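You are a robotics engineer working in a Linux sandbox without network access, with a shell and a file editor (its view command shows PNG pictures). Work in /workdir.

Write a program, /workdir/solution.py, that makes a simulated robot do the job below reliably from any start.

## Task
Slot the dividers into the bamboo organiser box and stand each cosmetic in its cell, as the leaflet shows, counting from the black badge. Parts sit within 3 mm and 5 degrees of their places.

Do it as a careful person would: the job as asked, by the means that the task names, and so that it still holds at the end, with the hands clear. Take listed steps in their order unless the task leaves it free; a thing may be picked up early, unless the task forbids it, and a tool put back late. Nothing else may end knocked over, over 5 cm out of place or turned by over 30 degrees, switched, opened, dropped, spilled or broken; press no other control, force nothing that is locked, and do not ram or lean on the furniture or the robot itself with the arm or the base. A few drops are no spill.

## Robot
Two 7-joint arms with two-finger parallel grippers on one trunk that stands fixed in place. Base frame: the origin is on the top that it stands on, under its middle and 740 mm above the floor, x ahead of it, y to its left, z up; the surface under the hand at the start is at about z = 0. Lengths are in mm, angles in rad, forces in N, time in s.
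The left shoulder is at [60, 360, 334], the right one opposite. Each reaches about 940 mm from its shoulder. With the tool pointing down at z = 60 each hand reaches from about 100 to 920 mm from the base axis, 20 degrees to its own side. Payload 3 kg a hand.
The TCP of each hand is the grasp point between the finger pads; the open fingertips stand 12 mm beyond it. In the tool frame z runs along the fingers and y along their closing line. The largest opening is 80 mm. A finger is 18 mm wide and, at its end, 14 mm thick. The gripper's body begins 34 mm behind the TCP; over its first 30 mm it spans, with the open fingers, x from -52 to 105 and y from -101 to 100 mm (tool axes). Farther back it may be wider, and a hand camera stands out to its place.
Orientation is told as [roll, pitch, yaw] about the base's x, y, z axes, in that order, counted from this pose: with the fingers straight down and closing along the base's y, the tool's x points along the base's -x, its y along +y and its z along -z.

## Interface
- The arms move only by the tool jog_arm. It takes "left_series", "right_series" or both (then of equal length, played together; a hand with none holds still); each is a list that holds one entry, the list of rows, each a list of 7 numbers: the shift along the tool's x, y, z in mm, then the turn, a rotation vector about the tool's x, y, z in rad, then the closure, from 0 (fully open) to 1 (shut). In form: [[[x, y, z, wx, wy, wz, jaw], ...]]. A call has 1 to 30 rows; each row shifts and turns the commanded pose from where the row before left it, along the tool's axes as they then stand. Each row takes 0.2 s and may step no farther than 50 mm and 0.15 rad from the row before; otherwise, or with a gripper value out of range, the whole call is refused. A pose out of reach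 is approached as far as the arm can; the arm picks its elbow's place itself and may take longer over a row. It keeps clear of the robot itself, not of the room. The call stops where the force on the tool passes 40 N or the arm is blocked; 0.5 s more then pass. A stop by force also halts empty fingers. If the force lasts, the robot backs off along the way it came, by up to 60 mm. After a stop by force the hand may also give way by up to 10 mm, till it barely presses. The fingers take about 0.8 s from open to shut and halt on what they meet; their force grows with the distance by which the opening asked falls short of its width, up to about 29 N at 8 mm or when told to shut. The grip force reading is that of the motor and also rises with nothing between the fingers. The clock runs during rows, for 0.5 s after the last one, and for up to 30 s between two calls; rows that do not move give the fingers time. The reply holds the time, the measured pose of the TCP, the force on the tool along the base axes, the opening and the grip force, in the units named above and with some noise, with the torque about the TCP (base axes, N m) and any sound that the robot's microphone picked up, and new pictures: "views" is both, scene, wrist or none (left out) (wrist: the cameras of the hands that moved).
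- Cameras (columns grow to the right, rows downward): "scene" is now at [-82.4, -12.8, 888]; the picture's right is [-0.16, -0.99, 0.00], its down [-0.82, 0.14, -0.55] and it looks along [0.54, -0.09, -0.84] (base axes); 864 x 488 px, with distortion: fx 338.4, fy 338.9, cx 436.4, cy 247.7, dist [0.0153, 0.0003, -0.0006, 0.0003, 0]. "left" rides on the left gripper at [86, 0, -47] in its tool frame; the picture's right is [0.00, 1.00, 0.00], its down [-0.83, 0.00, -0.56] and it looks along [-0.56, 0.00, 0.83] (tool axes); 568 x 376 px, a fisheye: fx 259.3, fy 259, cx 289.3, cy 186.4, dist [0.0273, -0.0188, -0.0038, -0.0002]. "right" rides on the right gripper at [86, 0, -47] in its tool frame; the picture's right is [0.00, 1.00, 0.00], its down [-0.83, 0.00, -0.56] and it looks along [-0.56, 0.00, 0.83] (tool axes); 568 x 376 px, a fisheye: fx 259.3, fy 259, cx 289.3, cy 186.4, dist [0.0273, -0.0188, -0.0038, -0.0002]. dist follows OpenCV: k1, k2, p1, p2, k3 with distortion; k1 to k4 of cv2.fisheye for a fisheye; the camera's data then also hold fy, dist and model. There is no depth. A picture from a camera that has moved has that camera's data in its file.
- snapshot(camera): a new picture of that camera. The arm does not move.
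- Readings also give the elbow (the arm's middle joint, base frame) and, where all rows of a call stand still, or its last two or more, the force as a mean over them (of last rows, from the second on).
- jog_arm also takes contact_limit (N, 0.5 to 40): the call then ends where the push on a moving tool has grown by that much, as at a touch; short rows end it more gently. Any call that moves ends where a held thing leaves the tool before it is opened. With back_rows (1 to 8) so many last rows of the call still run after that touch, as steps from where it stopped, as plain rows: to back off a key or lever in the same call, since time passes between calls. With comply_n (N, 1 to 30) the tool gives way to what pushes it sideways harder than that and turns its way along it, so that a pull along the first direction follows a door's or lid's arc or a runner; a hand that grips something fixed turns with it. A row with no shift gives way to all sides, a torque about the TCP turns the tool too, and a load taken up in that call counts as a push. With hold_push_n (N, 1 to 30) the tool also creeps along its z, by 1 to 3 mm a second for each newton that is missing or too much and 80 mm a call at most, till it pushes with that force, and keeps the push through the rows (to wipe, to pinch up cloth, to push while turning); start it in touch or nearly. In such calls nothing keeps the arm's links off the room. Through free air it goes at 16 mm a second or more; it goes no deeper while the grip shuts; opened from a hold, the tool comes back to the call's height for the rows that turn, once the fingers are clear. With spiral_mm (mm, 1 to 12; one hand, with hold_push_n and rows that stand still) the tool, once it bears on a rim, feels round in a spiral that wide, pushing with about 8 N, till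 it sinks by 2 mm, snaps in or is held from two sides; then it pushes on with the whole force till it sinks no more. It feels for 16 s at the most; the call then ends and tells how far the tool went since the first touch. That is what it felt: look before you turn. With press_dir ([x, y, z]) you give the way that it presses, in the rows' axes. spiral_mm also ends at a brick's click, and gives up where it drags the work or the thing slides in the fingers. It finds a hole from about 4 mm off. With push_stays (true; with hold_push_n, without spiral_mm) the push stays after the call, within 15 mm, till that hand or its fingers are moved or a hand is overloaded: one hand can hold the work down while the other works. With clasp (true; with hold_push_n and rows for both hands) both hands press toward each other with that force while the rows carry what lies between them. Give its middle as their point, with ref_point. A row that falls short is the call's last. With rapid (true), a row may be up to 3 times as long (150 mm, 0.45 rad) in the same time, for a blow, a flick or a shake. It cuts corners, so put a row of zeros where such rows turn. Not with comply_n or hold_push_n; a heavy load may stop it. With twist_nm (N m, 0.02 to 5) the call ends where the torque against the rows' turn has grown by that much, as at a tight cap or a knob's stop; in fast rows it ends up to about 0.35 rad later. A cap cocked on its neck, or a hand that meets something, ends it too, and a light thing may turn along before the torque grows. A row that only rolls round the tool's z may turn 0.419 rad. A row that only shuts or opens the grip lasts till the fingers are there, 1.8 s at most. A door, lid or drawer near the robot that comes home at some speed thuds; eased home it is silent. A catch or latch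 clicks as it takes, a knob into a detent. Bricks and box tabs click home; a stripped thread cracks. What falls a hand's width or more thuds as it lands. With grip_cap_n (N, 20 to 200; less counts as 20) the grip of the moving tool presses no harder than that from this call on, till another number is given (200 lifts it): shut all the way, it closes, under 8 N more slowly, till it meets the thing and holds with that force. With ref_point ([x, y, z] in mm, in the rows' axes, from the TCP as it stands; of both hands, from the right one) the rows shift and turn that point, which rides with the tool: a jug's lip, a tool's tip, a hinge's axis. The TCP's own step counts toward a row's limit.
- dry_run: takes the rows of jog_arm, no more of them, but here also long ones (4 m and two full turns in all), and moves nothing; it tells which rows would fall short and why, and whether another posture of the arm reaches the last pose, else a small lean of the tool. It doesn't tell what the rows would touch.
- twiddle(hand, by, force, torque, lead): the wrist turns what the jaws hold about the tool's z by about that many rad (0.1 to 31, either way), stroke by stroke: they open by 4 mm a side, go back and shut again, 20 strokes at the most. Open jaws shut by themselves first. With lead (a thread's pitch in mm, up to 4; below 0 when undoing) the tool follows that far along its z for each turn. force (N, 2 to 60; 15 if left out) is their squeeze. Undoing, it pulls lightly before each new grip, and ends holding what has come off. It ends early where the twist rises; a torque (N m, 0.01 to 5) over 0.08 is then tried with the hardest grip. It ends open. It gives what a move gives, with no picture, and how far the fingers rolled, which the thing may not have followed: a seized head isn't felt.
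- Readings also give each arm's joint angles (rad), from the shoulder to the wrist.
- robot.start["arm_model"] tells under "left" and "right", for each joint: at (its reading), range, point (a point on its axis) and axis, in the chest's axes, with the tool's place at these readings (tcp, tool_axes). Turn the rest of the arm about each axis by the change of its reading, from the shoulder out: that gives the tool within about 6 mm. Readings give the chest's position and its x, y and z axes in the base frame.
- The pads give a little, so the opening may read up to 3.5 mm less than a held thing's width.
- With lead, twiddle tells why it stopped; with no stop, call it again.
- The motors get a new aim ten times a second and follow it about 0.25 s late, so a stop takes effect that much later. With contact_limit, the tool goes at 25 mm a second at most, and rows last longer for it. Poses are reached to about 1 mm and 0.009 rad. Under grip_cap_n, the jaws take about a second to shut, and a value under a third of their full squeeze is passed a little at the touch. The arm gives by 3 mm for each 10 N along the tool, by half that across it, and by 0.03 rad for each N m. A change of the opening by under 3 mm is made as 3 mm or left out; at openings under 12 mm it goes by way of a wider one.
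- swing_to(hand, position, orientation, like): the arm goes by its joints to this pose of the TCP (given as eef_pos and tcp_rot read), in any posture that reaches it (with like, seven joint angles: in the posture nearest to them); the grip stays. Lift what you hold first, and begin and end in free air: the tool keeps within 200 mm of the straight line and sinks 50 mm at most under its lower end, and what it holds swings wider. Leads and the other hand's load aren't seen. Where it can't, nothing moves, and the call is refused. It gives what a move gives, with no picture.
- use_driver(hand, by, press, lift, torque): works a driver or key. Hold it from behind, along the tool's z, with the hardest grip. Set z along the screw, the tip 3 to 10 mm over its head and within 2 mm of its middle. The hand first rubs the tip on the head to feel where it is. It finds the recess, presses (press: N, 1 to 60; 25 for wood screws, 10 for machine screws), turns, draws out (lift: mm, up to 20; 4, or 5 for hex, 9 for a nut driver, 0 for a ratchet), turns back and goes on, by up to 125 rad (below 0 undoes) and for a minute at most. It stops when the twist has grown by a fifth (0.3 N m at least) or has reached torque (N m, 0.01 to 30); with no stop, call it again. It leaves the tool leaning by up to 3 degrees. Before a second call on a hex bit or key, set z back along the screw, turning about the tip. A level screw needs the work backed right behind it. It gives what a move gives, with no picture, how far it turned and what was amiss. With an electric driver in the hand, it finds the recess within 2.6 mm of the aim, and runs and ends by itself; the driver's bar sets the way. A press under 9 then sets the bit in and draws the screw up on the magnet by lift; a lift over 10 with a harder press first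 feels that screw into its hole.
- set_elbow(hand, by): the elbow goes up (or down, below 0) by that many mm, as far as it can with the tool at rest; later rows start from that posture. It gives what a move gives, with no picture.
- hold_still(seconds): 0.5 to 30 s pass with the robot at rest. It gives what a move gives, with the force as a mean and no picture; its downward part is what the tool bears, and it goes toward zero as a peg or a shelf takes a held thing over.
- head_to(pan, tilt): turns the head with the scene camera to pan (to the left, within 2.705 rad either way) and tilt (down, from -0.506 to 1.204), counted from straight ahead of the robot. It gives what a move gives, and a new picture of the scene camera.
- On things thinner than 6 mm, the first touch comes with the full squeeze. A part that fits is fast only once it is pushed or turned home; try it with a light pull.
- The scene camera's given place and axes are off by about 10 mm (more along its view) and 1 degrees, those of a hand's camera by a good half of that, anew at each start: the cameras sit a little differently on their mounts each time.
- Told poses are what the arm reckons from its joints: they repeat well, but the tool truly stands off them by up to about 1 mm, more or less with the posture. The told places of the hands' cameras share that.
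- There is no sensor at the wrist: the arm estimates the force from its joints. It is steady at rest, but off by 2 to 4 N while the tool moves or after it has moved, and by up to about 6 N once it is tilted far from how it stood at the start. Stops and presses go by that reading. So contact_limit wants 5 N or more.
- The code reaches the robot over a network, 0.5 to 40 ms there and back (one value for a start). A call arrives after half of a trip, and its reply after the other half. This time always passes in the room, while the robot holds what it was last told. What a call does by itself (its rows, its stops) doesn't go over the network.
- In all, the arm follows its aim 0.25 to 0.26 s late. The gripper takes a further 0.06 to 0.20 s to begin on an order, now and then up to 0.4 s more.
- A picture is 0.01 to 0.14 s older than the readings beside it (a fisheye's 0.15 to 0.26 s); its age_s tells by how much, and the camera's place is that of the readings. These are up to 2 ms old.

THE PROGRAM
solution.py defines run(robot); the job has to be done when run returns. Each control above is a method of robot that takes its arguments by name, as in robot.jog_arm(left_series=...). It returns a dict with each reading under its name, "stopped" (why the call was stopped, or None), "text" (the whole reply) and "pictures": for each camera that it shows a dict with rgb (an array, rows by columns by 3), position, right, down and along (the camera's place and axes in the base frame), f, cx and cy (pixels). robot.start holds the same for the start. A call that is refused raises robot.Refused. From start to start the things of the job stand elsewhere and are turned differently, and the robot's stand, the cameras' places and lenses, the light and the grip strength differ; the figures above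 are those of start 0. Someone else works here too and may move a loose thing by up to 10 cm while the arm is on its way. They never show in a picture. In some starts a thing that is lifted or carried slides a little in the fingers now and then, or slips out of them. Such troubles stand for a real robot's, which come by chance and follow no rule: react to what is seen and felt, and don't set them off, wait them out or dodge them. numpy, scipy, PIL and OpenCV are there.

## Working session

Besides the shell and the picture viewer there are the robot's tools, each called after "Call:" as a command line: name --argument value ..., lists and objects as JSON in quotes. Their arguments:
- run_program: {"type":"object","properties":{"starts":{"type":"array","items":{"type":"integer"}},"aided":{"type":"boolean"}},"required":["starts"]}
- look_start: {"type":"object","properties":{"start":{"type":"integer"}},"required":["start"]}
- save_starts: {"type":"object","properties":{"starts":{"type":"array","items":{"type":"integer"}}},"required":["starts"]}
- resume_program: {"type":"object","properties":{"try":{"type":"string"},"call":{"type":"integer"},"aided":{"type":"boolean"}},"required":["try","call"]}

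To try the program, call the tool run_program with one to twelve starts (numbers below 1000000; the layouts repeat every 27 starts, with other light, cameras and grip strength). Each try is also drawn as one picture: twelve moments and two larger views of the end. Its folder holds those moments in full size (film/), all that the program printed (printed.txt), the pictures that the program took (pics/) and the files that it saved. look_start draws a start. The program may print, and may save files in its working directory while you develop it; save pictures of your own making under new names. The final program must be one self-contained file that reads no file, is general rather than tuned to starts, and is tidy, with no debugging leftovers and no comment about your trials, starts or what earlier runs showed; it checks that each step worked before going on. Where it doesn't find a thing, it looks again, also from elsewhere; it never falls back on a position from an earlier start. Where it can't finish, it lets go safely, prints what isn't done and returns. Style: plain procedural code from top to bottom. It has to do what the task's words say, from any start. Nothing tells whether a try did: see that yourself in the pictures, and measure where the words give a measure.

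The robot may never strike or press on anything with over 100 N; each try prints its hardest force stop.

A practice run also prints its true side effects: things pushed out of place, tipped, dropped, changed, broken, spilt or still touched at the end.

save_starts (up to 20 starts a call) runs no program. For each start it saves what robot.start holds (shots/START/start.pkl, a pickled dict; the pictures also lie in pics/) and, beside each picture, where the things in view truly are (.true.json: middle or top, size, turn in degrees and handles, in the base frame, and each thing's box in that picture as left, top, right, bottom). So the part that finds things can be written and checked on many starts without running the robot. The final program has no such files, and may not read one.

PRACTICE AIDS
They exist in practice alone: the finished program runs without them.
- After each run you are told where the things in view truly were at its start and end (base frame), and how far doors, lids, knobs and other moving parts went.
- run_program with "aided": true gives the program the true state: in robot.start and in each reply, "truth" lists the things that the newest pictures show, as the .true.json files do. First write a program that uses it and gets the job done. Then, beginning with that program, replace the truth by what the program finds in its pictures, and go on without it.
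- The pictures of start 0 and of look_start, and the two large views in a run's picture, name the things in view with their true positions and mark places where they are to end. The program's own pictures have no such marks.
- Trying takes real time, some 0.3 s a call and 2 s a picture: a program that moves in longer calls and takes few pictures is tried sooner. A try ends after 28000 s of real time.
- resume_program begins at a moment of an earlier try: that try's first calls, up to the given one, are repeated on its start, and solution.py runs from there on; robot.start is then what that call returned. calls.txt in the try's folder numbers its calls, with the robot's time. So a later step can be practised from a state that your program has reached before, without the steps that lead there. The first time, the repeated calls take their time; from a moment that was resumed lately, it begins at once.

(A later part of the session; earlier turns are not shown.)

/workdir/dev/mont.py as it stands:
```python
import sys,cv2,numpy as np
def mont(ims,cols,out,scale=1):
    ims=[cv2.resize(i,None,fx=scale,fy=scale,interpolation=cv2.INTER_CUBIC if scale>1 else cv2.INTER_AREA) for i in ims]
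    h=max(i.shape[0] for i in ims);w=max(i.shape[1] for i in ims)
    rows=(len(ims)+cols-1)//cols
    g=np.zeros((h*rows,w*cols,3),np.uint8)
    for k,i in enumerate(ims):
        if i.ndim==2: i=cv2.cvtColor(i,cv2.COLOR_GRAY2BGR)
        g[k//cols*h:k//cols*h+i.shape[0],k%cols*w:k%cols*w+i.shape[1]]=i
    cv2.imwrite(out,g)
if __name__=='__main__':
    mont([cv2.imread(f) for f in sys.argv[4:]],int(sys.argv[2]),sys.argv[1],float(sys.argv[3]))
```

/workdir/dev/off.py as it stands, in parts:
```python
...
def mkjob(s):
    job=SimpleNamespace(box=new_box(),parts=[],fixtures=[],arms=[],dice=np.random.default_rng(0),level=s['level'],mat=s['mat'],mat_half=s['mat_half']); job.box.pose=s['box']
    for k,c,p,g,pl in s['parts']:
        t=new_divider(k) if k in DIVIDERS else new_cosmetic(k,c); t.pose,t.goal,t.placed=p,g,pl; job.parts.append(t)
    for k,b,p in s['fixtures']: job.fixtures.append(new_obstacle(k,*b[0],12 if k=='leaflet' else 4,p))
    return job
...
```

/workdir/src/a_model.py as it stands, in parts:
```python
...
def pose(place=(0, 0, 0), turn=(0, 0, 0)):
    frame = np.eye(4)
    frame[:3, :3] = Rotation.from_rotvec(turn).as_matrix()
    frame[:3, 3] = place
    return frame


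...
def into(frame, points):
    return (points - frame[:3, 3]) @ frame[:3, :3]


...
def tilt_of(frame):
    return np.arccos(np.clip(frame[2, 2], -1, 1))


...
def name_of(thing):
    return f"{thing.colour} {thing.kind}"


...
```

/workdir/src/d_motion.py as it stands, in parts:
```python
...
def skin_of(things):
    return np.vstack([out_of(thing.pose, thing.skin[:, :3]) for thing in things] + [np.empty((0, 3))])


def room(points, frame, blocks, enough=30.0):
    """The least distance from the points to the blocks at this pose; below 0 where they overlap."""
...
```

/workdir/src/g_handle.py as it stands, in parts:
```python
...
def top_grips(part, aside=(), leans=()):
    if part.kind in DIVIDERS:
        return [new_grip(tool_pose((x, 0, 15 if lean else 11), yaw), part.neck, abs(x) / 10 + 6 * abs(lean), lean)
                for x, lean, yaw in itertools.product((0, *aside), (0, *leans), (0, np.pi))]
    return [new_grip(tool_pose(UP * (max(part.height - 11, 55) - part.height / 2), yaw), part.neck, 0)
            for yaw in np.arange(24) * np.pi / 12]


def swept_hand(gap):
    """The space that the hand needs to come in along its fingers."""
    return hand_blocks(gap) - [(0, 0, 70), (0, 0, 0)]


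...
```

```bash
cd /workdir && cat src/a_model.py && cat src/d_motion.py
```

```text
"""Slots the dividers into the bamboo organiser and stands each cosmetic in its cell.

The hand cameras are calibrated on the rim of the empty box, the plan is read from the leaflet
and the parts are found by fitting their shapes to pictures. Lengths are in mm, angles in rad,
and a pose is a 4 x 4 matrix. `job` holds all that is known of the robot and the table.
"""
import contextlib
import itertools
from types import SimpleNamespace

import cv2
import numpy as np
from scipy import ndimage, optimize
from scipy.spatial import KDTree
from scipy.spatial.transform import Rotation

UP = np.array([0.0, 0.0, 1.0])
POINT_DOWN = np.diag([-1.0, 1.0, -1.0, 1.0])

# The box has its origin in the middle of its rim and its badge on the -y wall.
BOX_HEIGHT = 42.0
BOX_DEPTH = 36.0
BOX_OUTER = (84.0, 64.0)
BOX_INNER = (78.0, 58.0)
CELLS = [(x, y) for y in (40, 0, -40) for x in (-60, -20, 20, 60)]
STEPS = ("long divider", "short divider", "varnish", "lipstick", "balm")

# Dividers: half length, colour, notches along the length, the edge they open to, slots (x, y, yaw).
DIVIDERS = {
    "long divider": (77.5, "white", (-40, 0, 40), 1, [(0, 20, 0), (0, -20, 0)]),
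    "short divider": (57.5, "black", (-20, 20), -1, [(x, 0, np.pi / 2) for x in (0, -40, 40)]),
}
KIT = [(kind, colour) for kind, colours in (("varnish", "red teal purple yellow"), ("lipstick", "pink red orange"),
                                            ("balm", "green blue yellow")) for colour in colours.split()]
# Cosmetics: the profile from foot to top as (radius, height, colour of the stretch up to there).
PROFILES = {
    "varnish": [(0, 0, None), (13.6, 0, "own"), (14.9, 29, "own"), (8.2, 38, "own"),
                (8.2, 74, "black"), (0, 74, "black")],
    "lipstick": [(0, 0, None), (10.6, 0, "own"), (12.2, 26, "own"), (11.6, 32.3, "gold"),
                 (11.5, 76, "own"), (0, 76, "own")],
    "balm": [(0, 0, None), (14.7, 0, "white"), (14.7, 30, "white"), (14.1, 30.5, "white"),
             (14.1, 59.5, "own"), (11.5, 62, "own"), (0, 62, "own")],
}
# Ranges of hue (degrees) and saturation, in a picture that is balanced on the mat.
HUES = {"pink": (-45, 0, 0.3, 0.6), "red": (-14, 12, 0.53, 1), "orange": (11, 34, 0.53, 1),
        "yellow": (30, 70, 0.4, 1), "green": (85, 145, 0.25, 1), "teal": (150, 203, 0.2, 1),
        "blue": (205, 257, 0.25, 1), "purple": (255, 314, 0.33, 1), "gold": (8, 60, 0.3, 1)}
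# Colour labels are bits, so that a pixel of doubtful colour can carry two.
LABELS = {name: 1 << i for i, name in enumerate(["mat", "white", "black", "glare", *HUES])}
MAT_COLOUR = np.array([1.112, 0.890, 1.0])

# The hand camera's place in the tool frame, and its line of sight clear of the fingers.
EYE = np.array([86.0, 0.0, -47.0])
SIGHT = np.array([-0.37, 0.0, 0.93])
REST_POSTURE = [-0.35, 0.1, 0.0, 1.9, 0.0, 1.15, -0.35]
MOST_LEAN = 0.85

# How freely a fit may shift along and turn about three axes.
FIXED = (0.5, 0.5, 0.01, 1e-4, 1e-4, 0.003)
ON_TABLE = (30, 30, 0.01, 1e-4, 1e-4, 0.3)
IN_SLOT = (0.5, 0.5, 3, 0.01, 0.03, 0.003)
SWIVELLING = (3, 2, 6, 0.01, 0.2, 0.01)
SLIDING = (0.1, 1.0, 4, 0.01, 0.001, 0.01)
SETTLING = (1, 0.5, 0.5, 0.005, 0.005, 0.005)
ANY_WAY = (10, 10, 10, 0.4, 0.4, 0.4)
# Confidence in a fit: enough to go by, and enough to look no further.
LIKELY, SURE = 0.25, 0.42
MOST_TRIES = 10


# ---------------------------------------------------------------- geometry

def pose(place=(0, 0, 0), turn=(0, 0, 0)):
    frame = np.eye(4)
    frame[:3, :3] = Rotation.from_rotvec(turn).as_matrix()
    frame[:3, 3] = place
    return frame


def tool_pose(place, yaw, pitch=0.0, roll=0.0):
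    return pose(place, (0, 0, yaw)) @ pose(turn=(roll, pitch, 0)) @ POINT_DOWN


def out_of(frame, points):
    return np.asarray(points) @ frame[:3, :3].T + frame[:3, 3]


def into(frame, points):
    return (points - frame[:3, 3]) @ frame[:3, :3]


def between(first, second):
    """The second pose as seen from the first."""
    return np.linalg.solve(first, second)


def unit(vectors):
    return vectors / (np.linalg.norm(vectors, axis=-1, keepdims=True) + 1e-9)


def turn_of(frame):
    return Rotation.from_matrix(frame[:3, :3]).as_rotvec()


def yaw_of(frame):
    return np.arctan2(frame[1, 0], frame[0, 0])


def tilt_of(frame):
    return np.arccos(np.clip(frame[2, 2], -1, 1))


def wrapped(angle):
    return (angle + np.pi) % (2 * np.pi) - np.pi


def spaced(low, high, step):
    return np.linspace(low, high, int(np.ceil(abs(high - low) / step)) + 1)


def lattice(xs, ys, zs):
    return np.stack(np.meshgrid(xs, ys, zs, indexing="ij"), -1).astype(float)


def block_points(low, high, step):
    return lattice(*[spaced(a, b, step) for a, b in zip(low, high)]).reshape(-1, 3)


# ---------------------------------------------------------------- shapes

def new_thing(kind, colour, blocks, skin, edges, sides=(), seams=(), **more):
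    """A thing's shape in its own frame.

    blocks: corner pairs that enclose it. skin: rows of point, normal and label. edges: rows of
    point, the normals of the two faces that meet there and label. sides: rows of height, radius
    and label along a round wall. seams: rows of point and the label above it where colours meet.
    """
    return SimpleNamespace(
        kind=kind, colour=colour, blocks=np.array(blocks, float), skin=np.array(skin, float),
        edges=np.array(edges, float), sides=np.array(sides, float).reshape(-1, 3),
        seams=np.array(seams, float).reshape(-1, 4),
        pose=None, last_seen=None, goal=None, placed=False, tries=0, doubted=0, **more)


def new_obstacle(kind, low, high, step, frame):
    thing = new_thing(kind, None, [(low, high)], block_points(low, high, step), [])
    thing.pose = frame
    return thing


def new_box():
    (a, b), (c, d) = BOX_OUTER, BOX_INNER
    walls = [((x0, y0, -BOX_HEIGHT), (x1, y1, 0)) for x0, x1, y0, y1 in
             ((-a, a, -b, -d), (-a, a, d, b), (-a, -c, -d, d), (c, a, -d, d))]
    edges = []
    for (half_x, half_y), facing in ((BOX_OUTER, 1), (BOX_INNER, -1)):
        for side in (-1, 1):
            edges += [(x, side * half_y, 0, 0, side * facing, 0, *UP, 0)
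                      for x in spaced(4 - half_x, half_x - 4, 3)]
            edges += [(side * half_x, y, 0, side * facing, 0, 0, *UP, 0)
                      for y in spaced(4 - half_y, half_y - 4, 3)]
    skin = np.vstack([block_points(*wall, 6) for wall in walls])
    return new_thing("box", "bamboo", walls, skin, edges)


def new_divider(kind):
    half, colour, notches, notch_side, _ = DIVIDERS[kind]
    label = LABELS[colour]
    skin, edges = [], []
    for x in spaced(3 - half, half - 3, 5):
        whole = min(abs(x - notch) for notch in notches) > 5
        for side in (-1, 1):
            if whole or side != notch_side:
                skin.append((x, 0, 18 * side, 0, 0, side, label))
                for face in (-1, 1):
                    skin += [(x, 2 * face, z * side, 0, face, 0, label) for z in (4, 13)]
                    edges.append((x, 2 * face, 18 * side, 0, face, 0, 0, 0, side, label))
    for end, side in itertools.product((-1, 1), repeat=2):
        skin += [(end * half, 0, z * side, end, 0, 0, label) for z in (4, 10, 16)]
        edges += [(end * half, 2 * side, z, end, 0, 0, 0, side, 0, label) for z in spaced(-15, 15, 3)]
        for y in spaced(-1, 1, 0.4):
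            edges += [(end * half, y, 16.5 * side, end, 0, 0, end, 0, side, label),
                      (end * (half - 1.5), y, 18 * side, end, 0, side, 0, 0, side, label)]
    return new_thing(kind, colour, [((-half, -2, -18), (half, 2, 18))], skin, edges,
                     height=36.0, half=half, neck=4.0)


def new_cosmetic(kind, colour):
    profile = PROFILES[kind]
    height = profile[-1][1]
    corners = np.array([(radius, z - height / 2) for radius, z, _ in profile])
    normals = unit(np.diff(corners, axis=0))[:, ::-1] * (1, -1)
    spokes = [np.array([[np.cos(a), 0], [np.sin(a), 0], [0, 1]]) for a in np.arange(20) * np.pi / 10]
    blocks, skin, edges, sides, seams = [], [], [], [], []
    for i, (low, high, normal) in enumerate(zip(corners, corners[1:], normals)):
        label = LABELS[profile[i + 1][2].replace("own", colour)]
        count = int(np.ceil(np.linalg.norm(high - low) / 6))
        for share in (np.arange(count) + 0.5) / count:
            skin += [(*spoke @ (low + share * (high - low)), *spoke @ normal, label) for spoke in spokes]
        if high[1] > low[1]:
            radius = (low[0] + high[0]) / 2
            blocks.append(((-radius, -radius, low[1]), (radius, radius, high[1])))
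        if normal[0] > 0.99:
            sides += [(z, np.interp(z, corners[:, 1], corners[:, 0]), label)
                      for z in spaced(low[1] + 2, high[1] - 2, 3)]
        if i and normals[i - 1] @ (high - low) < 0:
            edges += [(*spoke @ low, *spoke @ normals[i - 1], *spoke @ normal, label) for spoke in spokes]
        if i and profile[i][2] != profile[i + 1][2]:
            seams += [(*spoke @ low, label) for spoke in spokes]
    return new_thing(kind, colour, blocks, skin, edges, sides, seams,
                     height=float(height), half=corners[:, 0].max(), neck=2 * sides[-1][1])


def hand_blocks(gap):
    """The gripper with its camera and wrist, in the tool frame."""
    blocks = [((-20, -101, -55), (20, 101, -34)), ((-25, -101, -75), (25, 101, -55)),
              ((-31, -101, -105), (31, 101, -75)), ((-52, -18, -92), (-25, 18, -42)),
              ((74, -14, -85), (108, 14, -41)), ((25, -8, -100), (80, 8, -64)),
              ((-52, -52, -280), (52, 52, -105))]
    for thick, low, high in ((14, -8, 12), (17, -13, -8), (21, -19, -13), (26, -34, -19)):
        blocks += [((-9.5, gap / 2, low), (9.5, gap / 2 + thick, high)),
                   ((-9.5, -gap / 2 - thick, low), (9.5, -gap / 2, high))]
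    return np.array(blocks, float)


def hand_skin(gap):
    return np.vstack([block_points(low, high, max(8, min(high - low) / 4)) for low, high in hand_blocks(gap)])


def name_of(thing):
    return f"{thing.colour} {thing.kind}"


def others(job, *left_out):
    """All things whose place is known, but for the given ones."""
    return [thing for thing in (job.box, *job.parts, *job.fixtures, *(arm.hand for arm in job.arms))
            if thing.pose is not None and not any(thing is other for other in left_out)]


# ---------------------------------------------------------------- moving the arms

def new_camera(hand=None):
    return SimpleNamespace(mount=np.eye(4), gain=np.full(3, 1 / 140, np.float32), hand=hand)


def new_arm(reply, name, side):
    hand = new_thing("hand", None, hand_blocks(30), hand_skin(36), [])
    hand.pose = told_pose(reply, name)
    return SimpleNamespace(
        name=name, side=side, shoulder=np.array([60.0, 360.0 * side, 334.0]), hand=hand,
        camera=new_camera(hand), aim=hand.pose, gap=80.0, opening=reply[name + "_finger_gap"],
        swivel=0.0, twisted=False, load=None, grip=None, held_opening=0.0,
        rest=tool_pose((620, 570 * side, 370), 0), parked=False)


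def told_pose(reply, name):
    turn = Rotation.from_euler("xyz", reply[name + "_tcp_rot"]).as_rotvec()
    return pose(reply[name + "_eef_pos"], turn) @ POINT_DOWN


def take_readings(job, reply):
    for arm in job.arms:
        arm.hand.pose, arm.opening = told_pose(reply, arm.name), reply[arm.name + "_finger_gap"]
        joints = np.abs(reply[arm.name + "_joint angles"])
        arm.swivel, arm.twisted = joints[2], joints[2] > 1.2 or joints[4] > 2
        if arm.load:
            arm.load.pose = arm.hand.pose @ arm.grip


def lose(part):
    part.last_seen, part.pose, part.placed = part.pose[:3, 3], None, False


def check_loads(job):
    for arm in job.arms:
        if arm.load and arm.opening < 0.5 * arm.held_opening:
            part, arm.load = arm.load, None
            lose(part)
            raise RuntimeError(f"the {name_of(part)} slipped out of the fingers")


def partner(job, arm):
    return job.arms[arm is job.arms[0]]


def arms_for(job, place):
    """Both arms, first the one that is neither folded nor stretched at that place."""
    return sorted(job.arms, key=lambda arm: abs(np.linalg.norm((place - arm.shoulder)[:2]) - 470))


def easy_yaw(arm, place):
    """The hand's yaw at which the last joint is in the middle of its range."""
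    ahead, aside, _ = place - arm.shoulder
    return np.arctan2(aside, ahead) - arm.side * np.pi / 4


def lean_of(frame):
    return np.pi - tilt_of(frame)


def to_numbers(arm, frame):
    """A tool pose as place, lean (a rotation vector) and yaw within the last joint's range."""
    lean = unit(np.cross(-UP, frame[:3, 2])) * lean_of(frame)
    yaw, easy = yaw_of(pose(turn=-lean) @ frame @ POINT_DOWN), easy_yaw(arm, frame[:3, 3])
    return np.r_[frame[:3, 3], lean, easy + wrapped(yaw - easy)]


def wrist_distance(arm, frame):
    wrist, along = backed(frame, 207)[:3, 3] - arm.shoulder, frame[:3, 2]
    return np.linalg.norm(wrist - 88 * unit(wrist - along * (wrist @ along)))


def within_range(arm, frame):
    """Whether a pose leaves the elbow and the last joint well short of their stops."""
    twist = to_numbers(arm, frame)[6] - easy_yaw(arm, frame[:3, 3])
    return 238 < wrist_distance(arm, frame) < 690 and abs(twist) < 2.75


def path_through(arm, frames, step, turn):
    path = [frames[0]]
    for start, end in itertools.pairwise(to_numbers(arm, frame) for frame in frames):
        change = end - start
        count = max(np.linalg.norm(change[:3]) / step, (np.linalg.norm(change[3:6]) + abs(change[6])) / turn)
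        for numbers in np.linspace(start, end, int(count) + 2)[1:]:
            path.append(pose(numbers[:3], numbers[3:6]) @ tool_pose((0, 0, 0), numbers[6]))
    return path


def series(arm, path):
    steps = [between(*pair) for pair in itertools.pairwise(path)]
    rows = [np.r_[step[:3, 3], turn_of(step), 1 - arm.gap / 80].tolist() for step in steps]
    return {arm.name + "_series": [rows]}


def raise_elbow(job, arm):
    """The elbow wanders sideways as the hand moves, and would end at the joints' stops."""
    if arm.swivel > 0.5:
        take_readings(job, job.robot.set_elbow(hand=arm.name, by=300))


def move(job, arm, *frames, gap=None, step=35, turn=0.14, touch=None):
    """Moves the hand through the given poses. With `touch` (N) it stops at a contact, and tells
    whether it did. Any other stop, a pose not reached or a lost load is an error.
    A leaning hand moves in shorter calls, so that its elbow is raised more often."""
    arm.gap = arm.gap if gap is None else gap
    path = path_through(arm, [arm.aim, *frames], step, turn)
    path.append(path[-1])
    options = {"contact_limit": touch} if touch else {}
    rows = 10 if max(map(lean_of, path)) > 0.55 and not touch else 30
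    for first in range(0, len(path) - 1, rows):
        piece = path[first:first + rows + 1]
        reply = job.robot.jog_arm(**series(arm, piece), **options)
        take_readings(job, reply)
        arm.parked = False
        miss = between(piece[-1], arm.hand.pose)
        astray = bool(reply["stopped"]) or np.linalg.norm(miss[:3, 3]) > 6 or np.linalg.norm(turn_of(miss)) > 0.06
        arm.aim = arm.hand.pose if astray else piece[-1] @ pose(0.3 * miss[:3, 3], 0.3 * turn_of(miss))
        check_loads(job)
        if astray and not touch:
            raise RuntimeError(f"the {arm.name} hand did not get to its aim: {reply['stopped']}")
        if astray:
            return True
        if not touch:
            raise_elbow(job, arm)
    return False


def raised(frame, height):
    return pose(UP * height) @ frame


def backed(frame, distance):
    return frame @ pose(-UP * distance)


def skin_of(things):
    return np.vstack([out_of(thing.pose, thing.skin[:, :3]) for thing in things] + [np.empty((0, 3))])


def room(points, frame, blocks, enough=30.0):
    """The least distance from the points to the blocks at this pose; below 0 where they overlap."""
    local = into(frame, points)
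    local = local[((local > blocks.min((0, 1)) - enough) & (local < blocks.max((0, 1)) + enough)).all(1)]
    for low, high in blocks:
        beyond = np.maximum(low - local, local - high)
        beyond = beyond[(beyond[:, 0] < enough) & (beyond[:, 1] < enough) & (beyond[:, 2] < enough)]
        distances = np.linalg.norm(np.maximum(beyond, 0), axis=1) + np.minimum(beyond.max(1), 0)
        enough = distances.min(initial=enough)
    return enough


def lowest(frame, blocks):
    return frame[2, 3] + (blocks * frame[2, :3]).min(1).sum(1).min()


def obstacles(job, *left_out):
    """Points on all known things but the hands and the given ones."""
    return skin_of(others(job, *left_out, *(arm.hand for arm in job.arms)))


def is_free(job, arm, points, frame, margin):
    bodies = [(frame, hand_blocks(max(arm.gap, arm.opening)))]
    if arm.load:
        bodies.append((frame @ arm.grip, arm.load.blocks))
    return all(room(points, *body, margin) >= margin and lowest(*body) > job.level + margin for body in bodies)


def way_up(arm, frame, rise, height):
    """The corners of a way up to a height. A leaning hand first rises and then comes to point down,
    since the wrist would flip over if it leaned far up or went from one lean to another."""
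    if lean_of(frame) < 0.22:
        return [raised(frame, height - frame[2, 3])]
    return [raised(frame, rise), tool_pose((*frame[:2, 3], height), to_numbers(arm, frame)[6])]


def route(job, arm, goal):
    """The poses that lead up, over everything on the way, and down to a goal; none if it is barred."""
    points = skin_of(others(job, arm.hand, arm.load))
    for rise in range(0, 300, 12):
        height = max(arm.aim[2, 3], goal[2, 3]) + rise
        corners = way_up(arm, arm.aim, rise, height) + way_up(arm, goal, rise, height)[::-1]
        if all(is_free(job, arm, points, frame, 11) for frame in path_through(arm, corners, 18, 0.18)):
            return [*corners, goal]
    return []


def can_reach(job, arm, goal, *further):
    frames = route(job, arm, goal) if all(within_range(arm, frame) for frame in (goal, *further)) else []
    if not frames or any(wrist_distance(arm, frame) > 700 for frame in frames[1:]):
        return False
    path = path_through(arm, [arm.aim, *frames, *further], 200, 0.6)
    try:
        return "fall short" not in job.robot.dry_run(**series(arm, path))["text"]
    except job.robot.Refused:
        return False


def travel(job, arm, goal, gap=None):
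    if goal is not arm.rest:
        park(job, partner(job, arm))
    frames = route(job, arm, goal)
    if not frames:
        raise RuntimeError(f"no free way for the {arm.name} hand")
    move(job, arm, *frames, gap=gap)


def park(job, arm):
    """Takes an empty hand out of the way, by a swing of the joints if its arm has got twisted."""
    if arm.parked or arm.load:
        return
    if not arm.twisted or arm.aim[2, 3] < job.level + 150 or can_reach(job, arm, arm.rest):
        travel(job, arm, arm.rest)
    if arm.twisted:
        with contextlib.suppress(job.robot.Refused):
            take_readings(job, job.robot.swing_to(
                hand=arm.name, position=arm.rest[:3, 3].tolist(), orientation=[0, 0, 0], like=REST_POSTURE))
        arm.aim = arm.hand.pose
        travel(job, arm, arm.rest)
    arm.parked = True


def snap(job, arm):
    take_readings(job, job.robot.hold_still(seconds=0.7))
    return new_view(job.robot.snapshot(camera=arm.name)["pictures"][arm.name], arm.camera)


def look(job, target, yaw, pitch, distance, arms=None, roll=0.0, aside=0.0):
    """Aims a hand camera at a point. Gives a list with that view, or none if no hand gets there."""
    frame = tool_pose(target, yaw, pitch, roll) @ pose((0, aside, 0) - EYE - distance * SIGHT)
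    for arm in arms or arms_for(job, target):
        idle_hands = [other.hand for other in job.arms if not other.load]
        if is_free(job, arm, skin_of(others(job, *idle_hands)), frame, 20):
            park(job, partner(job, arm))
            if can_reach(job, arm, frame):
                travel(job, arm, frame, gap=60)
                return [snap(job, arm)]
    return []
```

```bash
cd /workdir && cat src/f_watch.py && cat src/h_rescue.py && cat src/z_dev.py && cat dev/off.py dev/build.sh dev/ed.py dev/lg.sh && ls runs | tail -40
```

```text
# ---------------------------------------------------------------- keeping track of things

def close_views(job, place, yaw=0.0, distance=190):
    """Pictures of a place from four sides."""
    easy = easy_yaw(arms_for(job, place)[0], place)
    yaws = sorted(yaw + np.arange(4) * np.pi / 2, key=lambda angle: wrapped(angle - easy))
    return [view for angle in yaws
            for view in look(job, place, angle, -0.15, distance) or look(job, place, angle, 0.15, distance + 30)]


def track_box(job, views, start=None):
    """Follows the box, and the parts in it, to where the pictures show it."""
    box = job.box
    frame, match = fit(job, views, box, box.pose if start is None else start, ON_TABLE)
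    if match < 0.5:
        return False
    for part in job.parts:
        if part.placed:
            part.pose = frame @ between(box.pose, part.pose)
    box.pose = frame
    return True


def find_box_again(job, views):
    rough = spot_box(job, views)
    if rough is not None:
        rough = rough @ pose(turn=(0, 0, np.pi * (rough[:3, 0] @ job.box.pose[:3, 0] < 0)))
    if rough is None or not track_box(job, views, rough):
        raise RuntimeError("the box was not found again")
    if not any(part.placed for part in job.parts):
        find_badge(job)


def locate(job, views, part):
    """Finds a part in the overview, and looks from close by unless it plainly stands there."""
    found = []
    for _ in range(4):
        found = sorted(found + candidates(job, views, part), key=lambda candidate: -candidate[0])
        if found and found[0][0] > SURE and tilt_of(found[0][1]) < 0.07:
            part.pose = found[0][1]
            return
    hints = [(0.1, job.box.pose)] + ([] if part.last_seen is None else [(LIKELY, pose(part.last_seen))])
    best, visited = LIKELY, []
    for _, hint in sorted(found + hints, key=lambda candidate: -candidate[0]):
        place = np.array([*hint[:2, 3], job.level + 20])
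        if best > SURE or len(visited) > 3 or any(np.linalg.norm(place - earlier) < 50 for earlier in visited):
            continue
        visited.append(place)
        near = close_views(job, place)
        discount_table(job, near)
        guesses = [hint, *guess_poses(job, near, part, place)] if len(near) > 1 else []
        if guesses and part.goal is not None and over_box(job, place):
            guesses.append(job.box.pose @ part.goal)
        confidence, frame = best_fit(job, near, part, guesses)
        if confidence > best and confidence * newness(job, part, frame) > best:
            best, part.pose = confidence, frame


def survey(job):
    """Looks over the whole mat and finds whatever is not where it was."""
    views = overview(job, job.dice.uniform(-0.25, 0.25))
    if not track_box(job, views):
        find_box_again(job, views)
    if not job.first_views:
        job.first_views = views
        spot_mat(job, views)
    discount_table(job, views)
    for part in job.parts:
        if part.pose is not None and not part.placed:
            if refit(job, views, part, part.pose, FIXED, [2])[0] < LIKELY:
                lose(part)
    for part in reversed(job.parts):
        if part.pose is None and part.tries < MOST_TRIES:
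            locate(job, views, part)


def check_surroundings(job, view):
    """Raises an error if the picture shows that something is no longer where it was."""
    for thing in (job.box, *job.parts):
        if thing.pose is None or thing.placed or any(thing is arm.load for arm in job.arms):
            continue
        points = out_of(thing.pose, thing.edges[::3, :3])
        if np.linalg.norm(points[0] - view.pose[:3, 3]) < 280 and in_sight(job, view, points, thing).mean() > 0.8:
            if thing is job.box:
                there = fit(job, [view], thing, thing.pose, ON_TABLE, (4, 2))[1] > 0.35
            else:
                there = (likeness(job, [view], thing, thing.pose) or 1) > 0.12
            if not there and thing.doubted < 3:
                thing.doubted += 1
                raise RuntimeError(f"the {name_of(thing)} is not where it was")


def add_holders(job):
    """Makes obstacles of the little blocks in which the dividers stand."""
    for part in job.parts:
        if part.kind in DIVIDERS and is_upright(part):
            job.fixtures += [new_obstacle("holder", (x - 5, y - 2.5, -18), (x + 5, y + 2.5, -6), 4, part.pose)
                             for x in (-41, 41) for y in (-5.5, 5.5)]


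def misplacement(job, part):
    """How far a part is from its place, as a share of what is allowed."""
    error = between(job.box.pose @ part.goal, part.pose)
    return max(np.linalg.norm(error[:3, 3]) / 3.0, tilt_of(error) / np.radians(5))


def confirm(job, views, part):
    """Checks in the pictures whether a part that was let go at its place sits there."""
    seat = job.box.pose @ part.goal
    if part.kind in DIVIDERS:
        part.pose, match = fit(job, views, part, seat, IN_SLOT if len(views) > 1 else FIXED, (3, 2, 2), seat[:3, :3])
        return match > 0.5 and misplacement(job, part) < 1
    confidence, part.pose = refit(job, views, part, seat, ON_TABLE, (10, 6, 4, 2, 2))
    return confidence > LIKELY and misplacement(job, part) < 0.7


def inspect(job, parts):
    """Looks at the box from all sides and notes which of these parts sit in their places."""
    box = job.box
    views = close_views(job, box.pose[:3, 3] + 15 * UP, yaw_of(box.pose) + 0.45, 200)
    if not views or not track_box(job, views):
        raise RuntimeError("the box is not where it was")
    for view in views:
        frame, match = fit(job, [view], box, box.pose, ON_TABLE, (3, 2, 2))
        if match > 0.5:
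            view.pose = box.pose @ between(frame, view.pose)
    for part in parts:
        part.placed = confirm(job, views, part)


# ---------------------------------------------------------------- righting a fallen part

def side_grips(job, part):
    """Grips across a part, each drawn back along the fingers as far as the floor demands."""
    grips = []
    if part.kind in DIVIDERS:
        slope = min(abs(np.pi / 2 - tilt_of(part.pose)), 0.55)
        leans = slope * np.array([0, -0.5, 0.5, -1, 1] if slope > 0.03 else [0])
        for x, face, yaw in itertools.product(spaced(11 - part.half, part.half - 11, 12), (-1, 1), (0, np.pi)):
            across = pose((x, 0, 0), (face * np.pi / 2, 0, 0))
            grips += [(new_grip(across @ tool_pose((0, 0, 0), yaw, 0, lean) @ pose(UP * (18 * abs(lean) - 4)),
                                36 * np.cos(lean) + 4 * abs(lean), 6 * abs(lean)), 7) for lean in leans]
            grips += [(new_grip(pose((x, 0, 0), (np.pi * (face < 0), 0, 0)) @ tool_pose(UP * 13, yaw, pitch),
                                4.0, 3 * abs(pitch)), 4) for pitch in (0, -0.75, 0.75)]
    else:
        spin = np.arctan2(part.pose[2, 1], part.pose[2, 0])
        for (z, radius, _), slant, lean, yaw in itertools.product(
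                part.sides[2::3], (0, -0.35, 0.35, -0.75, 0.75), (0, -0.3, 0.3, np.pi / 2, np.pi), (0, np.pi)):
            frame = pose(UP * z, UP * (spin + lean)) @ pose(turn=(0, np.pi / 2 + slant, 0)) @ tool_pose(UP, yaw)
            grips.append((new_grip(frame, 2 * radius, 4 * abs(slant) + 4 * np.sin(abs(lean)) + abs(z + 16) / 8), 7))
    for grip, slack in grips:
        tool = part.pose @ grip.frame
        short = floor_at(job, tool[:3, 3]) + 0.6 - lowest(tool, hand_blocks(grip.width + 22))
        grip.frame = backed(grip.frame, np.clip(short / max(-tool[2, 2], 0.1), 0, slack))
    return [grip for grip, _ in grips]


def second_grips(part, grip):
    """The grips by the top that are free while the other hand holds the part, the best first."""
    if grip.frame[2, 2] > 0.75:
        return []
    holding_hand = out_of(grip.frame, hand_skin(grip.width))
    seconds = top_grips(part, aside=(-40, -20, -8, 8, 20, 40))
    for second in seconds:
        second.gap = second.width + 22
        second.room = room(holding_hand, second.frame, swept_hand(second.gap), 11)
    return sorted((second for second in seconds if second.room > 5), key=grip_cost)


def plan_handover(job, part, grip):
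    """For a grip across a fallen part: a giving hand, a pose in the air at which the other hand
    can take the part by its top, and that second grip. None if there is no such plan."""
    seconds, points = second_grips(part, grip), obstacles(job, part)
    for giver in arms_for(job, part.pose[:3, 3]):
        tool = part.pose @ grip.frame
        if not seconds or not can_reach(job, giver, backed(tool, 80), tool):
            continue
        first, second = grip.frame[:3, 2], seconds[0].frame[:3, 2]
        turn = Rotation.align_vectors([-UP, (0, -giver.side, 0)], unit(np.array([first + second, first - second])))[0]
        for second in seconds:
            meeting = pose(out_of(job.mat, (0, 40, 80)), turn.as_rotvec())
            bodies = [(np.eye(4), part.blocks), (grip.frame, swept_hand(60)), (second.frame, swept_hand(60))]
            while meeting[2, 3] < 300 and any(room(points, meeting @ frame, blocks) < 15
                                              or lowest(meeting @ frame, blocks) < job.level + 15
                                              for frame, blocks in bodies):
                meeting = raised(meeting, 15)
            taking = meeting @ second.frame
            if (meeting[2, 3] < 300 and can_reach(job, partner(job, giver), backed(taking, 80), taking)
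                    and can_reach(job, giver, meeting @ grip.frame)):
                return giver, meeting, second
    return None


def stand_up(job, part):
    """Takes one step toward having the part stand free, where it can be gripped by its top."""
    grips = side_grips(job, part)
    free = rank_grips(job, part, part.pose, grips)
    for arm in job.arms:
        park(job, arm)
    for grip in free[:40] if not is_upright(part) else []:
        plan = plan_handover(job, part, grip)
        if plan:
            giver, meeting, second = plan
            taker = partner(job, giver)
            pick_up(job, giver, part, grip)
            travel(job, giver, carrying(giver, meeting))
            close_on(job, taker, part, second)
            let_go(job, giver, 110)
            set_down(job, taker, np.eye(4))
            return
    if clear_neighbour(job, part, grips):
        return
    choice = choose_grip(job, part, free)
    if choice:
        pick_up(job, choice[0], part, choice[1])
        set_down(job, choice[0], part.pose)
    elif not drag_clear(job, part, [grip for grip in grips if grip.room is not None]):
        raise RuntimeError(f"the {name_of(part)} cannot be gripped")


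def clear_neighbour(job, part, grips):
    """Moves aside one of the fewest standing parts that bar a grip. Tells whether there was one."""
    movable = [other for other in job.parts if other is not part and is_upright(other)
               and not (other.placed and other.kind in DIVIDERS)]
    fixed, options = obstacles(job, part, *movable), []
    for grip in grips:
        tool, blocks = part.pose @ grip.frame, swept_hand(grip.width + 12)
        if grip.room is not None and room(fixed, tool, blocks, 3) >= 3:
            barring = [other for other in movable if room(skin_of([other]), tool, blocks, 3) < 3]
            if barring and second_grips(part, grip):
                options.append((grip.cost + sum(10 + 10 * other.placed for other in barring), barring))
    for _, barring in sorted(options, key=lambda option: option[0])[:5]:
        for other in barring:
            choice = choose_grip(job, other, top_grips(other))
            if choice:
                pick_up(job, choice[0], other, choice[1])
                set_down(job, choice[0], np.eye(4), part.pose[:3, 3])
                return True
    return False


def drag_clear(job, part, grips):
    """Drags a part under the shut fingertips to where it can be gripped. Tells whether it could."""
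    points, blocks = obstacles(job, part), swept_hand(0)
    top = part.pose[:3, 3] + UP * (part.blocks[:, 1, 1].max() + 12)
    for length, way in itertools.product((20, 35, 55), np.arange(8) * np.pi / 4):
        shift = out_of(pose(turn=UP * (yaw_of(job.box.pose) + way)), (length, 0, 0))
        if (any(room(points, pose(share * shift + 2 * UP) @ part.pose, part.blocks) < 0 for share in (0.3, 0.6, 1))
                or not rank_grips(job, part, pose(0.7 * shift) @ part.pose, grips, [12])):
            continue
        tools = [tool_pose(top, yaw) for yaw in np.arange(24) * np.pi / 12]
        rooms = [min(room(points, frame, blocks) for frame in (tool, pose(shift) @ tool)) for tool in tools]
        for i, arm in itertools.product(np.argsort(rooms)[::-1], arms_for(job, top)):
            if rooms[i] > 1.5 and can_reach(job, arm, raised(tools[i], 80), tools[i]):
                travel(job, arm, raised(tools[i], 80), gap=0)
                if not move(job, arm, raised(tools[i], 5), step=5, touch=10):
                    move(job, arm, raised(tools[i], -8), step=1, touch=6)
                    move(job, arm, raised(arm.aim, -1), pose(shift - UP) @ arm.aim, step=3, touch=20)
                move(job, arm, raised(arm.aim, 80), step=12)
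                part.pose = pose(shift) @ part.pose
                survey(job)
                return True
    return False




# ---- development hooks
import pickle, sys, time, traceback
np.set_printoptions(precision=2, suppress=True, linewidth=200)
DEV = SimpleNamespace(pics=[], job=None, n=0, clock=0, truth=None, depth=0)
def log(*a):
    with open('log.txt', 'a') as f: print(f'{DEV.n:4d}', *a, file=f)
def brief(x):
    if isinstance(x, np.ndarray) and x.shape == (4, 4): return f'<{x[:3,3].round(1)} y{np.degrees(yaw_of(x)):.1f} t{np.degrees(tilt_of(x)):.1f}>'
    if isinstance(x, SimpleNamespace):
        return name_of(x) if hasattr(x, 'kind') else getattr(x, 'name', 'v' if hasattr(x, 'told') else '' if hasattr(x, 'robot') else ' '.join(f'{k}={brief(v)}' for k, v in vars(x).items()))
    if isinstance(x, (list, tuple)): return '(' + ','.join(brief(y) for y in x[:10] if not hasattr(y, "width") or len(x) < 5) + ')'
    if isinstance(x, float): return f'{x:.2f}'
    if isinstance(x, np.ndarray) and x.size > 7: return 'arr'
    return str(x)
def traced(name):
    f = globals()[name]
    def g(*a, **k):
        if a and hasattr(a[0], 'robot'): DEV.job = a[0]
        t = time.process_time()
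        try: r = f(*a, **k)
        except RuntimeError as e:
            if not hasattr(e, 'seen'): log('ERR', name, e); e.seen = 1
            raise
        log(name, brief(a[1:]), '->', brief(r), f'{time.process_time()-t:.1f}s'); return r
    globals()[name] = g
for _n in TRACE:
    if _n in globals(): traced(_n)
def jobstate():
    j = DEV.job
    if j is None: return None
    return dict(level=j.level, mat=getattr(j, 'mat', None), mat_half=getattr(j, 'mat_half', None), box=None if j.box.pose is None else j.box.pose.copy(),
                parts=[(t.kind, t.colour, t.pose, t.goal, t.placed) for t in j.parts], fixtures=[(t.kind, t.blocks, t.pose) for t in j.fixtures],
                arms={a.name: (a.hand.pose, a.camera.mount, a.grip if a.load else None) for a in j.arms})
class Spy:
    def __init__(s, robot): s.r = robot; s.start = robot.start; s.Refused = robot.Refused
    def __getattr__(s, name):
        def call(**k):
            r = getattr(s.r, name)(**k); DEV.n += 1
            stack = [f.name for f in traceback.extract_stack() if f.name in globals() and f.name not in ('run',)]
            if r.get('pictures'):
                DEV.truth = r.get('truth')
                DEV.pics.append(dict(n=DEV.n, stack=stack, pictures={c: {a: b for a, b in p.items() if a != 'rgb'} for c, p in r['pictures'].items()}, truth=r.get('truth'), job=jobstate()))
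            if name == 'dry_run' and 'fall short' in r['text']: log('  dry', stack[-2], r['text'][:110].replace('\n', ' '))
            if name in ('jog_arm', 'set_elbow', 'swing_to'):
                DEV.clock = r['clock']; h = k.get('hand') or ('left' if 'left_series' in k else 'right')
                with open('moves.txt', 'a') as f: print(DEV.n, r['clock'], '/'.join(stack[-4:-1]), h, len(k.get(h + '_series', [[]])[0]), r[h + '_eef_pos'], r[h + '_tcp_rot'], r[h + '_force'], r[h + '_finger_gap'], np.round(r[h + '_joint angles'], 1).tolist(), np.round(r[h + '_elbow']).tolist(), [l[:120] for l in r['text'].split('\n')[1:] if not l.startswith(('left_', 'right_', 'chest', 'head')) and 'allow a turn' not in l] or '', file=f)
            return r
        return call
_run = run
def run(robot):
    t = time.process_time()
    try: _run(Spy(robot))
    except Exception: log(traceback.format_exc()); print(traceback.format_exc()[-600:])
    finally:
        log('END clock', DEV.clock, 'cpu', round(time.process_time() - t), 'pics', len(DEV.pics))
        pickle.dump(dict(pics=DEV.pics, truth=robot.start.get('truth'), job=jobstate()), open('out.pkl', 'wb'))
NAMES = {'varnish': 'nail varnish', 'lipstick': 'lipstick tube', 'balm': 'balm stick', 'box': 'bamboo organiser box'}
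def vs_truth(t):
    if not DEV.truth or t.pose is None: return ''
    c = [q for q in DEV.truth if q['name'] == NAMES.get(t.kind, t.kind)]
    if not c: return ''
    p = t.pose[:3, 3] - (0, 0, 21 * (t.kind == 'box')); q = min(c, key=lambda q: np.linalg.norm(q['centre'] - p))
    return f"err{(p - q['centre']).round(1)} true y{q['yaw']} t{q['tilt']}"
def after(name, pick):
    f = globals()[name]
    def g(*a, **k):
        t = pick(a); del DEV.fits[:]; r = f(*a, **k)
        log('  ', name, brief(t), brief(t.pose), vs_truth(t), '->', brief(r), 'm', np.round(DEV.fits[-4:], 2)); return r
    globals()[name] = g
DEV.fits = []
_fit = fit
def fit(*a, **k):
    r = _fit(*a, **k); DEV.fits.append(r[1]); return r
after('close_on', lambda a: a[2]); after('has_slid', lambda a: a[1].load); after('measure_grip', lambda a: a[1].load); after('lower', lambda a: a[1].load); after('confirm', lambda a: a[2]); after('locate', lambda a: a[2])
import sys,glob,pickle,time
sys.path.insert(0,'/workdir/dev')
for f in sorted(glob.glob('/workdir/src/[a-y]_*.py')): exec(compile(open(f).read(),f,'exec'))
from mont import mont
np.set_printoptions(precision=2,suppress=True,linewidth=200)
COLS=['red','teal','purple','yellow','pink','red','orange','green','blue','yellow']
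KIND={'nail varnish':'varnish','lipstick tube':'lipstick','balm stick':'balm'}
def cam(): return SimpleNamespace(mount=np.eye(4),gain=np.full(3,1/140,np.float32),hand=None)
def truejob(T):
    job=SimpleNamespace(box=new_box(),parts=[],fixtures=[],arms=[],dice=np.random.default_rng(0),level=8.0); k=0
    for t in T:
        P=pose(t['centre'],(0,0,np.radians(t['yaw'])))
        if 'box' in t['name']: job.box.pose=P@pose((0,0,21)); continue
        if 'div' in t['name']: th=new_divider(t['name'])
        else: th=new_cosmetic(KIND[t['name']],COLS[k]); k+=1
        th.pose=P; job.parts.append(th)
    return job
PAL=np.array([[90,60,30],[230,170,210],[255,255,255],[0,0,0],[255,60,160],[255,0,0],[255,128,0],[255,255,0],[0,200,0],[0,200,200],[0,0,255],[130,0,200]],np.uint8)[:,::-1]
def bgr(v): return np.clip(v.image/v.gain,0,255).astype(np.uint8)[...,::-1].copy()
def labimg(v): return (PAL[v.labels]*np.where(v.valid,1,.4)[...,None]).astype(np.uint8)
def draw(job,v,things,s=2):
    im=cv2.resize(bgr(v),None,fx=s,fy=s,interpolation=cv2.INTER_CUBIC)
    for t in things:
        if t.pose is None or not len(t.edges): continue
        for u in project(v,outline(job,v,t,t.pose)[0]): cv2.circle(im,tuple(np.rint((u+.5)*s-.5).astype(int).tolist()),1,(0,255,0),-1)
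    return im
def load6(s):
    out=pickle.load(open(f'/workdir/runs/006_start{s}/out.pkl','rb')); job=truejob(out[0]['truth']); cams={h:cam() for h in('left','right','scene')}
    cal=pickle.load(open('/workdir/dev/cal.pkl','rb'))
    for h in('left','right'): cams[h].mount=pose(cal[s,h][:3],cal[s,h][3:])
    def V(r):
        h=list(r['pictures'])[0]; return new_view(r['pictures'][h],cams[h])
    return out,job,cams,V
def mkjob(s):
    job=SimpleNamespace(box=new_box(),parts=[],fixtures=[],arms=[],dice=np.random.default_rng(0),level=s['level'],mat=s['mat'],mat_half=s['mat_half']); job.box.pose=s['box']
    for k,c,p,g,pl in s['parts']:
        t=new_divider(k) if k in DIVIDERS else new_cosmetic(k,c); t.pose,t.goal,t.placed=p,g,pl; job.parts.append(t)
    for k,b,p in s['fixtures']: job.fixtures.append(new_obstacle(k,*b[0],12 if k=='leaflet' else 4,p))
    return job
def loadrun(d):
    d=glob.glob(f'/workdir/runs/{d}')[0]; o=pickle.load(open(d+'/out.pkl','rb'))
    fs=sorted([f for f in glob.glob(d+'/pics/*.png') if '/000_' not in f],key=lambda f:int(f.split('/')[-1].split('_')[0]))
    fs=fs[-len(o['pics']):]
    for r,f in zip(o['pics'],fs): r['file']=f
    return o
def V(r,mount=None):
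    h=list(r['pictures'])[0]; p=dict(r['pictures'][h]); p['rgb']=cv2.imread(r['file'])[...,::-1]
    c=cam()
    if h!='scene': c.mount=r['job']['arms'][h][1] if mount is None else mount
    return new_view(p,c)
#!/bin/bash
# build.sh [final | extra dev files]
cd /workdir
if [ "$1" = final ]; then cat src/[a-y]_*.py > solution.py
else ( cat src/[a-y]_*.py; echo; echo "TRACE = '''$(cat dev/trace.txt)'''.split()"; cat src/z_dev.py "$@" ) > solution.py; fi
python3 dev/lint.py && wc -l solution.py
def sub(f,*pairs):
    p='/workdir/src/'+f; s=open(p).read()
    for a,b in zip(pairs[::2],pairs[1::2]):
        assert s.count(a)==1,(s.count(a),a); s=s.replace(a,b)
    open(p,'w').write(s)
def func(f,name,new):
    import re
    p='/workdir/src/'+f; s=open(p).read()
    m=re.search(r'^def '+name+r'\(.*?(?=^\S|\Z)',s,re.S|re.M); assert m,name
    open(p,'w').write(s[:m.start()]+(new.strip('\n')+'\n\n\n' if new.strip() else '')+s[m.end():])
#!/bin/bash
# lg.sh run [from [to]]
f=/workdir/runs/$1/log.txt; p=$(grep -m1 " prepare " $f | awk '{print $1+1}'); a=${2:-${p:-0}}
awk -v a=$a -v b=${3:-999999} '$1>=a && $1<=b' $f | grep -v -E "lower|confirm.*True|has_slid.*False|plan_handover.*None|free_hands|survey ..|deal_with .*None|dry|close_on.*t0.0>|inspect|stand_up .*None" | sed 's/ -> None//; s/held=<[^>]*> //g; s/span=[0-9.]* //g; s/  */ /g; s/white //; s/black //; s/ divider//; s/ [0-9.]*s$//' | cut -c1-${W:-150} | head -${N:-30}
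031_start23
032_start24
033_start24
034_start24
035_start28
036_start25
037_start26
038_start26
039_start26
040_start26
041_start26
042_start26
043_start29
043_start30
043_start34
044_start100
044_start201
044_start35
044_start60
045_start302
045_start414
045_start527
045_start55
045_start638
046_start1077
046_start61
046_start749
046_start853
046_start966
047_start61
047_start966
048_start1201
048_start88
049_start61
050_start1310
051_start115
051_start1422
051_start1533
051_start1648
051_start1759
```

```bash
cd /workdir && cat > dev/t40.py <<'E'
exec(open('/workdir/dev/off.py').read())
import os
for d in sorted(glob.glob('/workdir/runs/0[2-5]*')):
    if not os.path.exists(d+'/out.pkl'): continue
    try: o=pickle.load(open(d+'/out.pkl','rb'))
    except Exception as e: continue
    if not isinstance(o,dict): continue
    st=[r['job'] for r in o['pics'] if r['job'] and any(k=='holder' for k,_,_ in r['job']['fixtures'])]
    if not st: continue
    job=mkjob(st[0])
    leaf=[f for f in job.fixtures if f.kind=='leaflet']
    if not leaf: continue
    L=leaf[0]; pts=skin_of([L])
    out=[]
    for p in job.parts:
        if p.pose is None: continue
        gs=top_grips(p)
        best=max(room(pts,p.pose@g.frame,swept_hand(g.width+22),60) for g in gs)
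        if best<40: out.append((name_of(p),round(best,1)))
    print(d.split('/')[-1], L.blocks[0].tolist(), into(job.mat,L.pose[:3,3]).round(), np.degrees(tilt_of(L.pose)).round(1), out)
E
python3 dev/t40.py | cut -c1-220 | tail -40
```

```text
021_start12 [[-380.0, -75.0, -4.0], [70.0, 255.0, 8.0]] [172. 245.  53.] 60.6 [('black short divider', np.float64(3.9))]
021_start13 [[-380.0, -75.0, -4.0], [70.0, 255.0, 8.0]] [179. 249.  54.] 60.2 [('black short divider', np.float64(14.9))]
021_start14 [[-380.0, -75.0, -4.0], [70.0, 255.0, 8.0]] [193. 224.  53.] 59.1 [('black short divider', np.float64(25.3))]
024_start12 [[-380.0, -75.0, -4.0], [70.0, 255.0, 8.0]] [172. 245.  53.] 60.6 []
025_start2 [[-380.0, -75.0, -4.0], [70.0, 255.0, 8.0]] [151. 230.  53.] 59.5 [('black short divider', np.float64(13.1))]
026_start2 [[-380.0, -75.0, -4.0], [70.0, 255.0, 8.0]] [151. 230.  53.] 59.5 [('white long divider', np.float64(27.3)), ('black short divider', np.float64(13.1))]
027_start15 [[-380.0, -75.0, -4.0], [70.0, 255.0, 8.0]] [167. 226.  53.] 60.5 [('black short divider', np.float64(11.3))]
027_start16 [[-380.0, -75.0, -4.0], [70.0, 255.0, 8.0]] [144. 216.  52.] 60.1 [('black short divider', np.float64(11.0))]
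027_start17 [[-380.0, -75.0, -4.0], [70.0, 255.0, 8.0]] [196. 248.  53.] 59.8 [('black short divider', np.float64(25.6))]
027_start18 [[-380.0, -75.0, -4.0], [70.0, 255.0, 8.0]] [167. 246.  53.] 59.2 [('black short divider', np.float64(10.0))]
027_start19 [[-380.0, -75.0, -4.0], [70.0, 255.0, 8.0]] [188. 242.  53.] 59.0 [('black short divider', np.float64(22.2))]
027_start20 [[-380.0, -75.0, -4.0], [70.0, 255.0, 8.0]] [158. 233.  54.] 60.7 [('black short divider', np.float64(-1.3))]
027_start21 [[-380.0, -75.0, -4.0], [70.0, 255.0, 8.0]] [184. 220.  53.] 60.0 [('black short divider', np.float64(35.5))]
027_start22 [[-380.0, -75.0, -4.0], [70.0, 255.0, 8.0]] [146. 222.  52.] 60.6 [('black short divider', np.float64(4.1))]
028_start23 [[-380.0, -75.0, -4.0], [70.0, 255.0, 8.0]] [193. 251.  53.] 59.6 [('black short divider', np.float64(24.2))]
028_start24 [[-380.0, -75.0, -4.0], [70.0, 255.0, 8.0]] [172. 244.  54.] 60.3 [('black short divider', np.float64(11.9))]
028_start28 [[-380.0, -75.0, -4.0], [70.0, 255.0, 8.0]] [141. 235.  53.] 61.8 [('black short divider', np.float64(15.6))]
029_start23 [[-380.0, -75.0, -4.0], [70.0, 255.0, 8.0]] [193. 251.  53.] 59.6 [('black short divider', np.float64(24.2))]
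030_start23 [[-380.0, -75.0, -4.0], [70.0, 255.0, 8.0]] [193. 251.  53.] 59.6 [('black short divider', np.float64(24.2))]
031_start23 [[-380.0, -75.0, -4.0], [70.0, 255.0, 8.0]] [193. 251.  53.] 59.6 [('black short divider', np.float64(24.2))]
032_start24 [[-380.0, -75.0, -4.0], [70.0, 255.0, 8.0]] [172. 244.  54.] 60.3 [('black short divider', np.float64(11.9))]
033_start24 [[-380.0, -75.0, -4.0], [70.0, 255.0, 8.0]] [172. 244.  54.] 60.3 []
034_start24 [[-380.0, -75.0, -4.0], [70.0, 255.0, 8.0]] [172. 244.  54.] 60.3 [('black short divider', np.float64(-51.1)), ('black short divider', np.float64(11.9))]
035_start28 [[-380.0, -75.0, -4.0], [70.0, 255.0, 8.0]] [141. 235.  54.] 61.1 [('black short divider', np.float64(16.3))]
036_start25 [[-380.0, -75.0, -4.0], [70.0, 255.0, 8.0]] [171. 225.  53.] 58.9 [('black short divider', np.float64(13.9))]
037_start26 [[-380.0, -75.0, -4.0], [70.0, 255.0, 8.0]] [164. 218.  53.] 60.2 [('black short divider', np.float64(18.8))]
038_start26 [[-380.0, -75.0, -4.0], [70.0, 255.0, 8.0]] [164. 218.  53.] 60.2 []
039_start26 [[-380.0, -75.0, -4.0], [70.0, 255.0, 8.0]] [164. 218.  53.] 60.2 []
040_start26 [[-380.0, -75.0, -4.0], [70.0, 255.0, 8.0]] [164. 218.  53.] 60.2 [('black short divider', np.float64(18.8))]
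041_start26 [[-380.0, -75.0, -4.0], [70.0, 255.0, 8.0]] [164. 218.  53.] 60.2 [('black short divider', np.float64(18.8))]
042_start26 [[-380.0, -75.0, -4.0], [70.0, 255.0, 8.0]] [164. 218.  53.] 60.2 [('black short divider', np.float64(18.8))]
043_start29 [[-380.0, -75.0, -4.0], [70.0, 255.0, 8.0]] [151. 229.  53.] 60.1 [('black short divider', np.float64(12.9))]
043_start30 [[-380.0, -75.0, -4.0], [70.0, 255.0, 8.0]] [156. 217.  53.] 58.8 [('black short divider', np.float64(11.1))]
043_start34 [[-380.0, -75.0, -4.0], [70.0, 255.0, 8.0]] [137. 236.  53.] 60.5 [('black short divider', np.float64(-0.2))]
047_start61 [[-380.0, -75.0, -4.0], [70.0, 255.0, 8.0]] [137. 235.  53.] 60.3 [('black short divider', np.float64(0.1))]
047_start966 [[-380.0, -75.0, -4.0], [70.0, 255.0, 8.0]] [182. 221.  53.] 59.4 [('black short divider', np.float64(36.4))]
048_start1201 [[-380.0, -75.0, -4.0], [70.0, 255.0, 8.0]] [180. 246.  53.] 60.3 [('black short divider', np.float64(14.0))]
048_start88 [[-380.0, -75.0, -4.0], [70.0, 255.0, 8.0]] [136. 237.  53.] 60.6 [('black short divider', np.float64(-0.6))]
049_start61 [[-380.0, -75.0, -4.0], [70.0, 255.0, 8.0]] [137. 235.  53.] 60.3 []
050_start1310 [[-380.0, -75.0, -4.0], [70.0, 255.0, 8.0]] [192. 224.  54.] 58.9 [('black short divider', np.float64(25.0))]
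```

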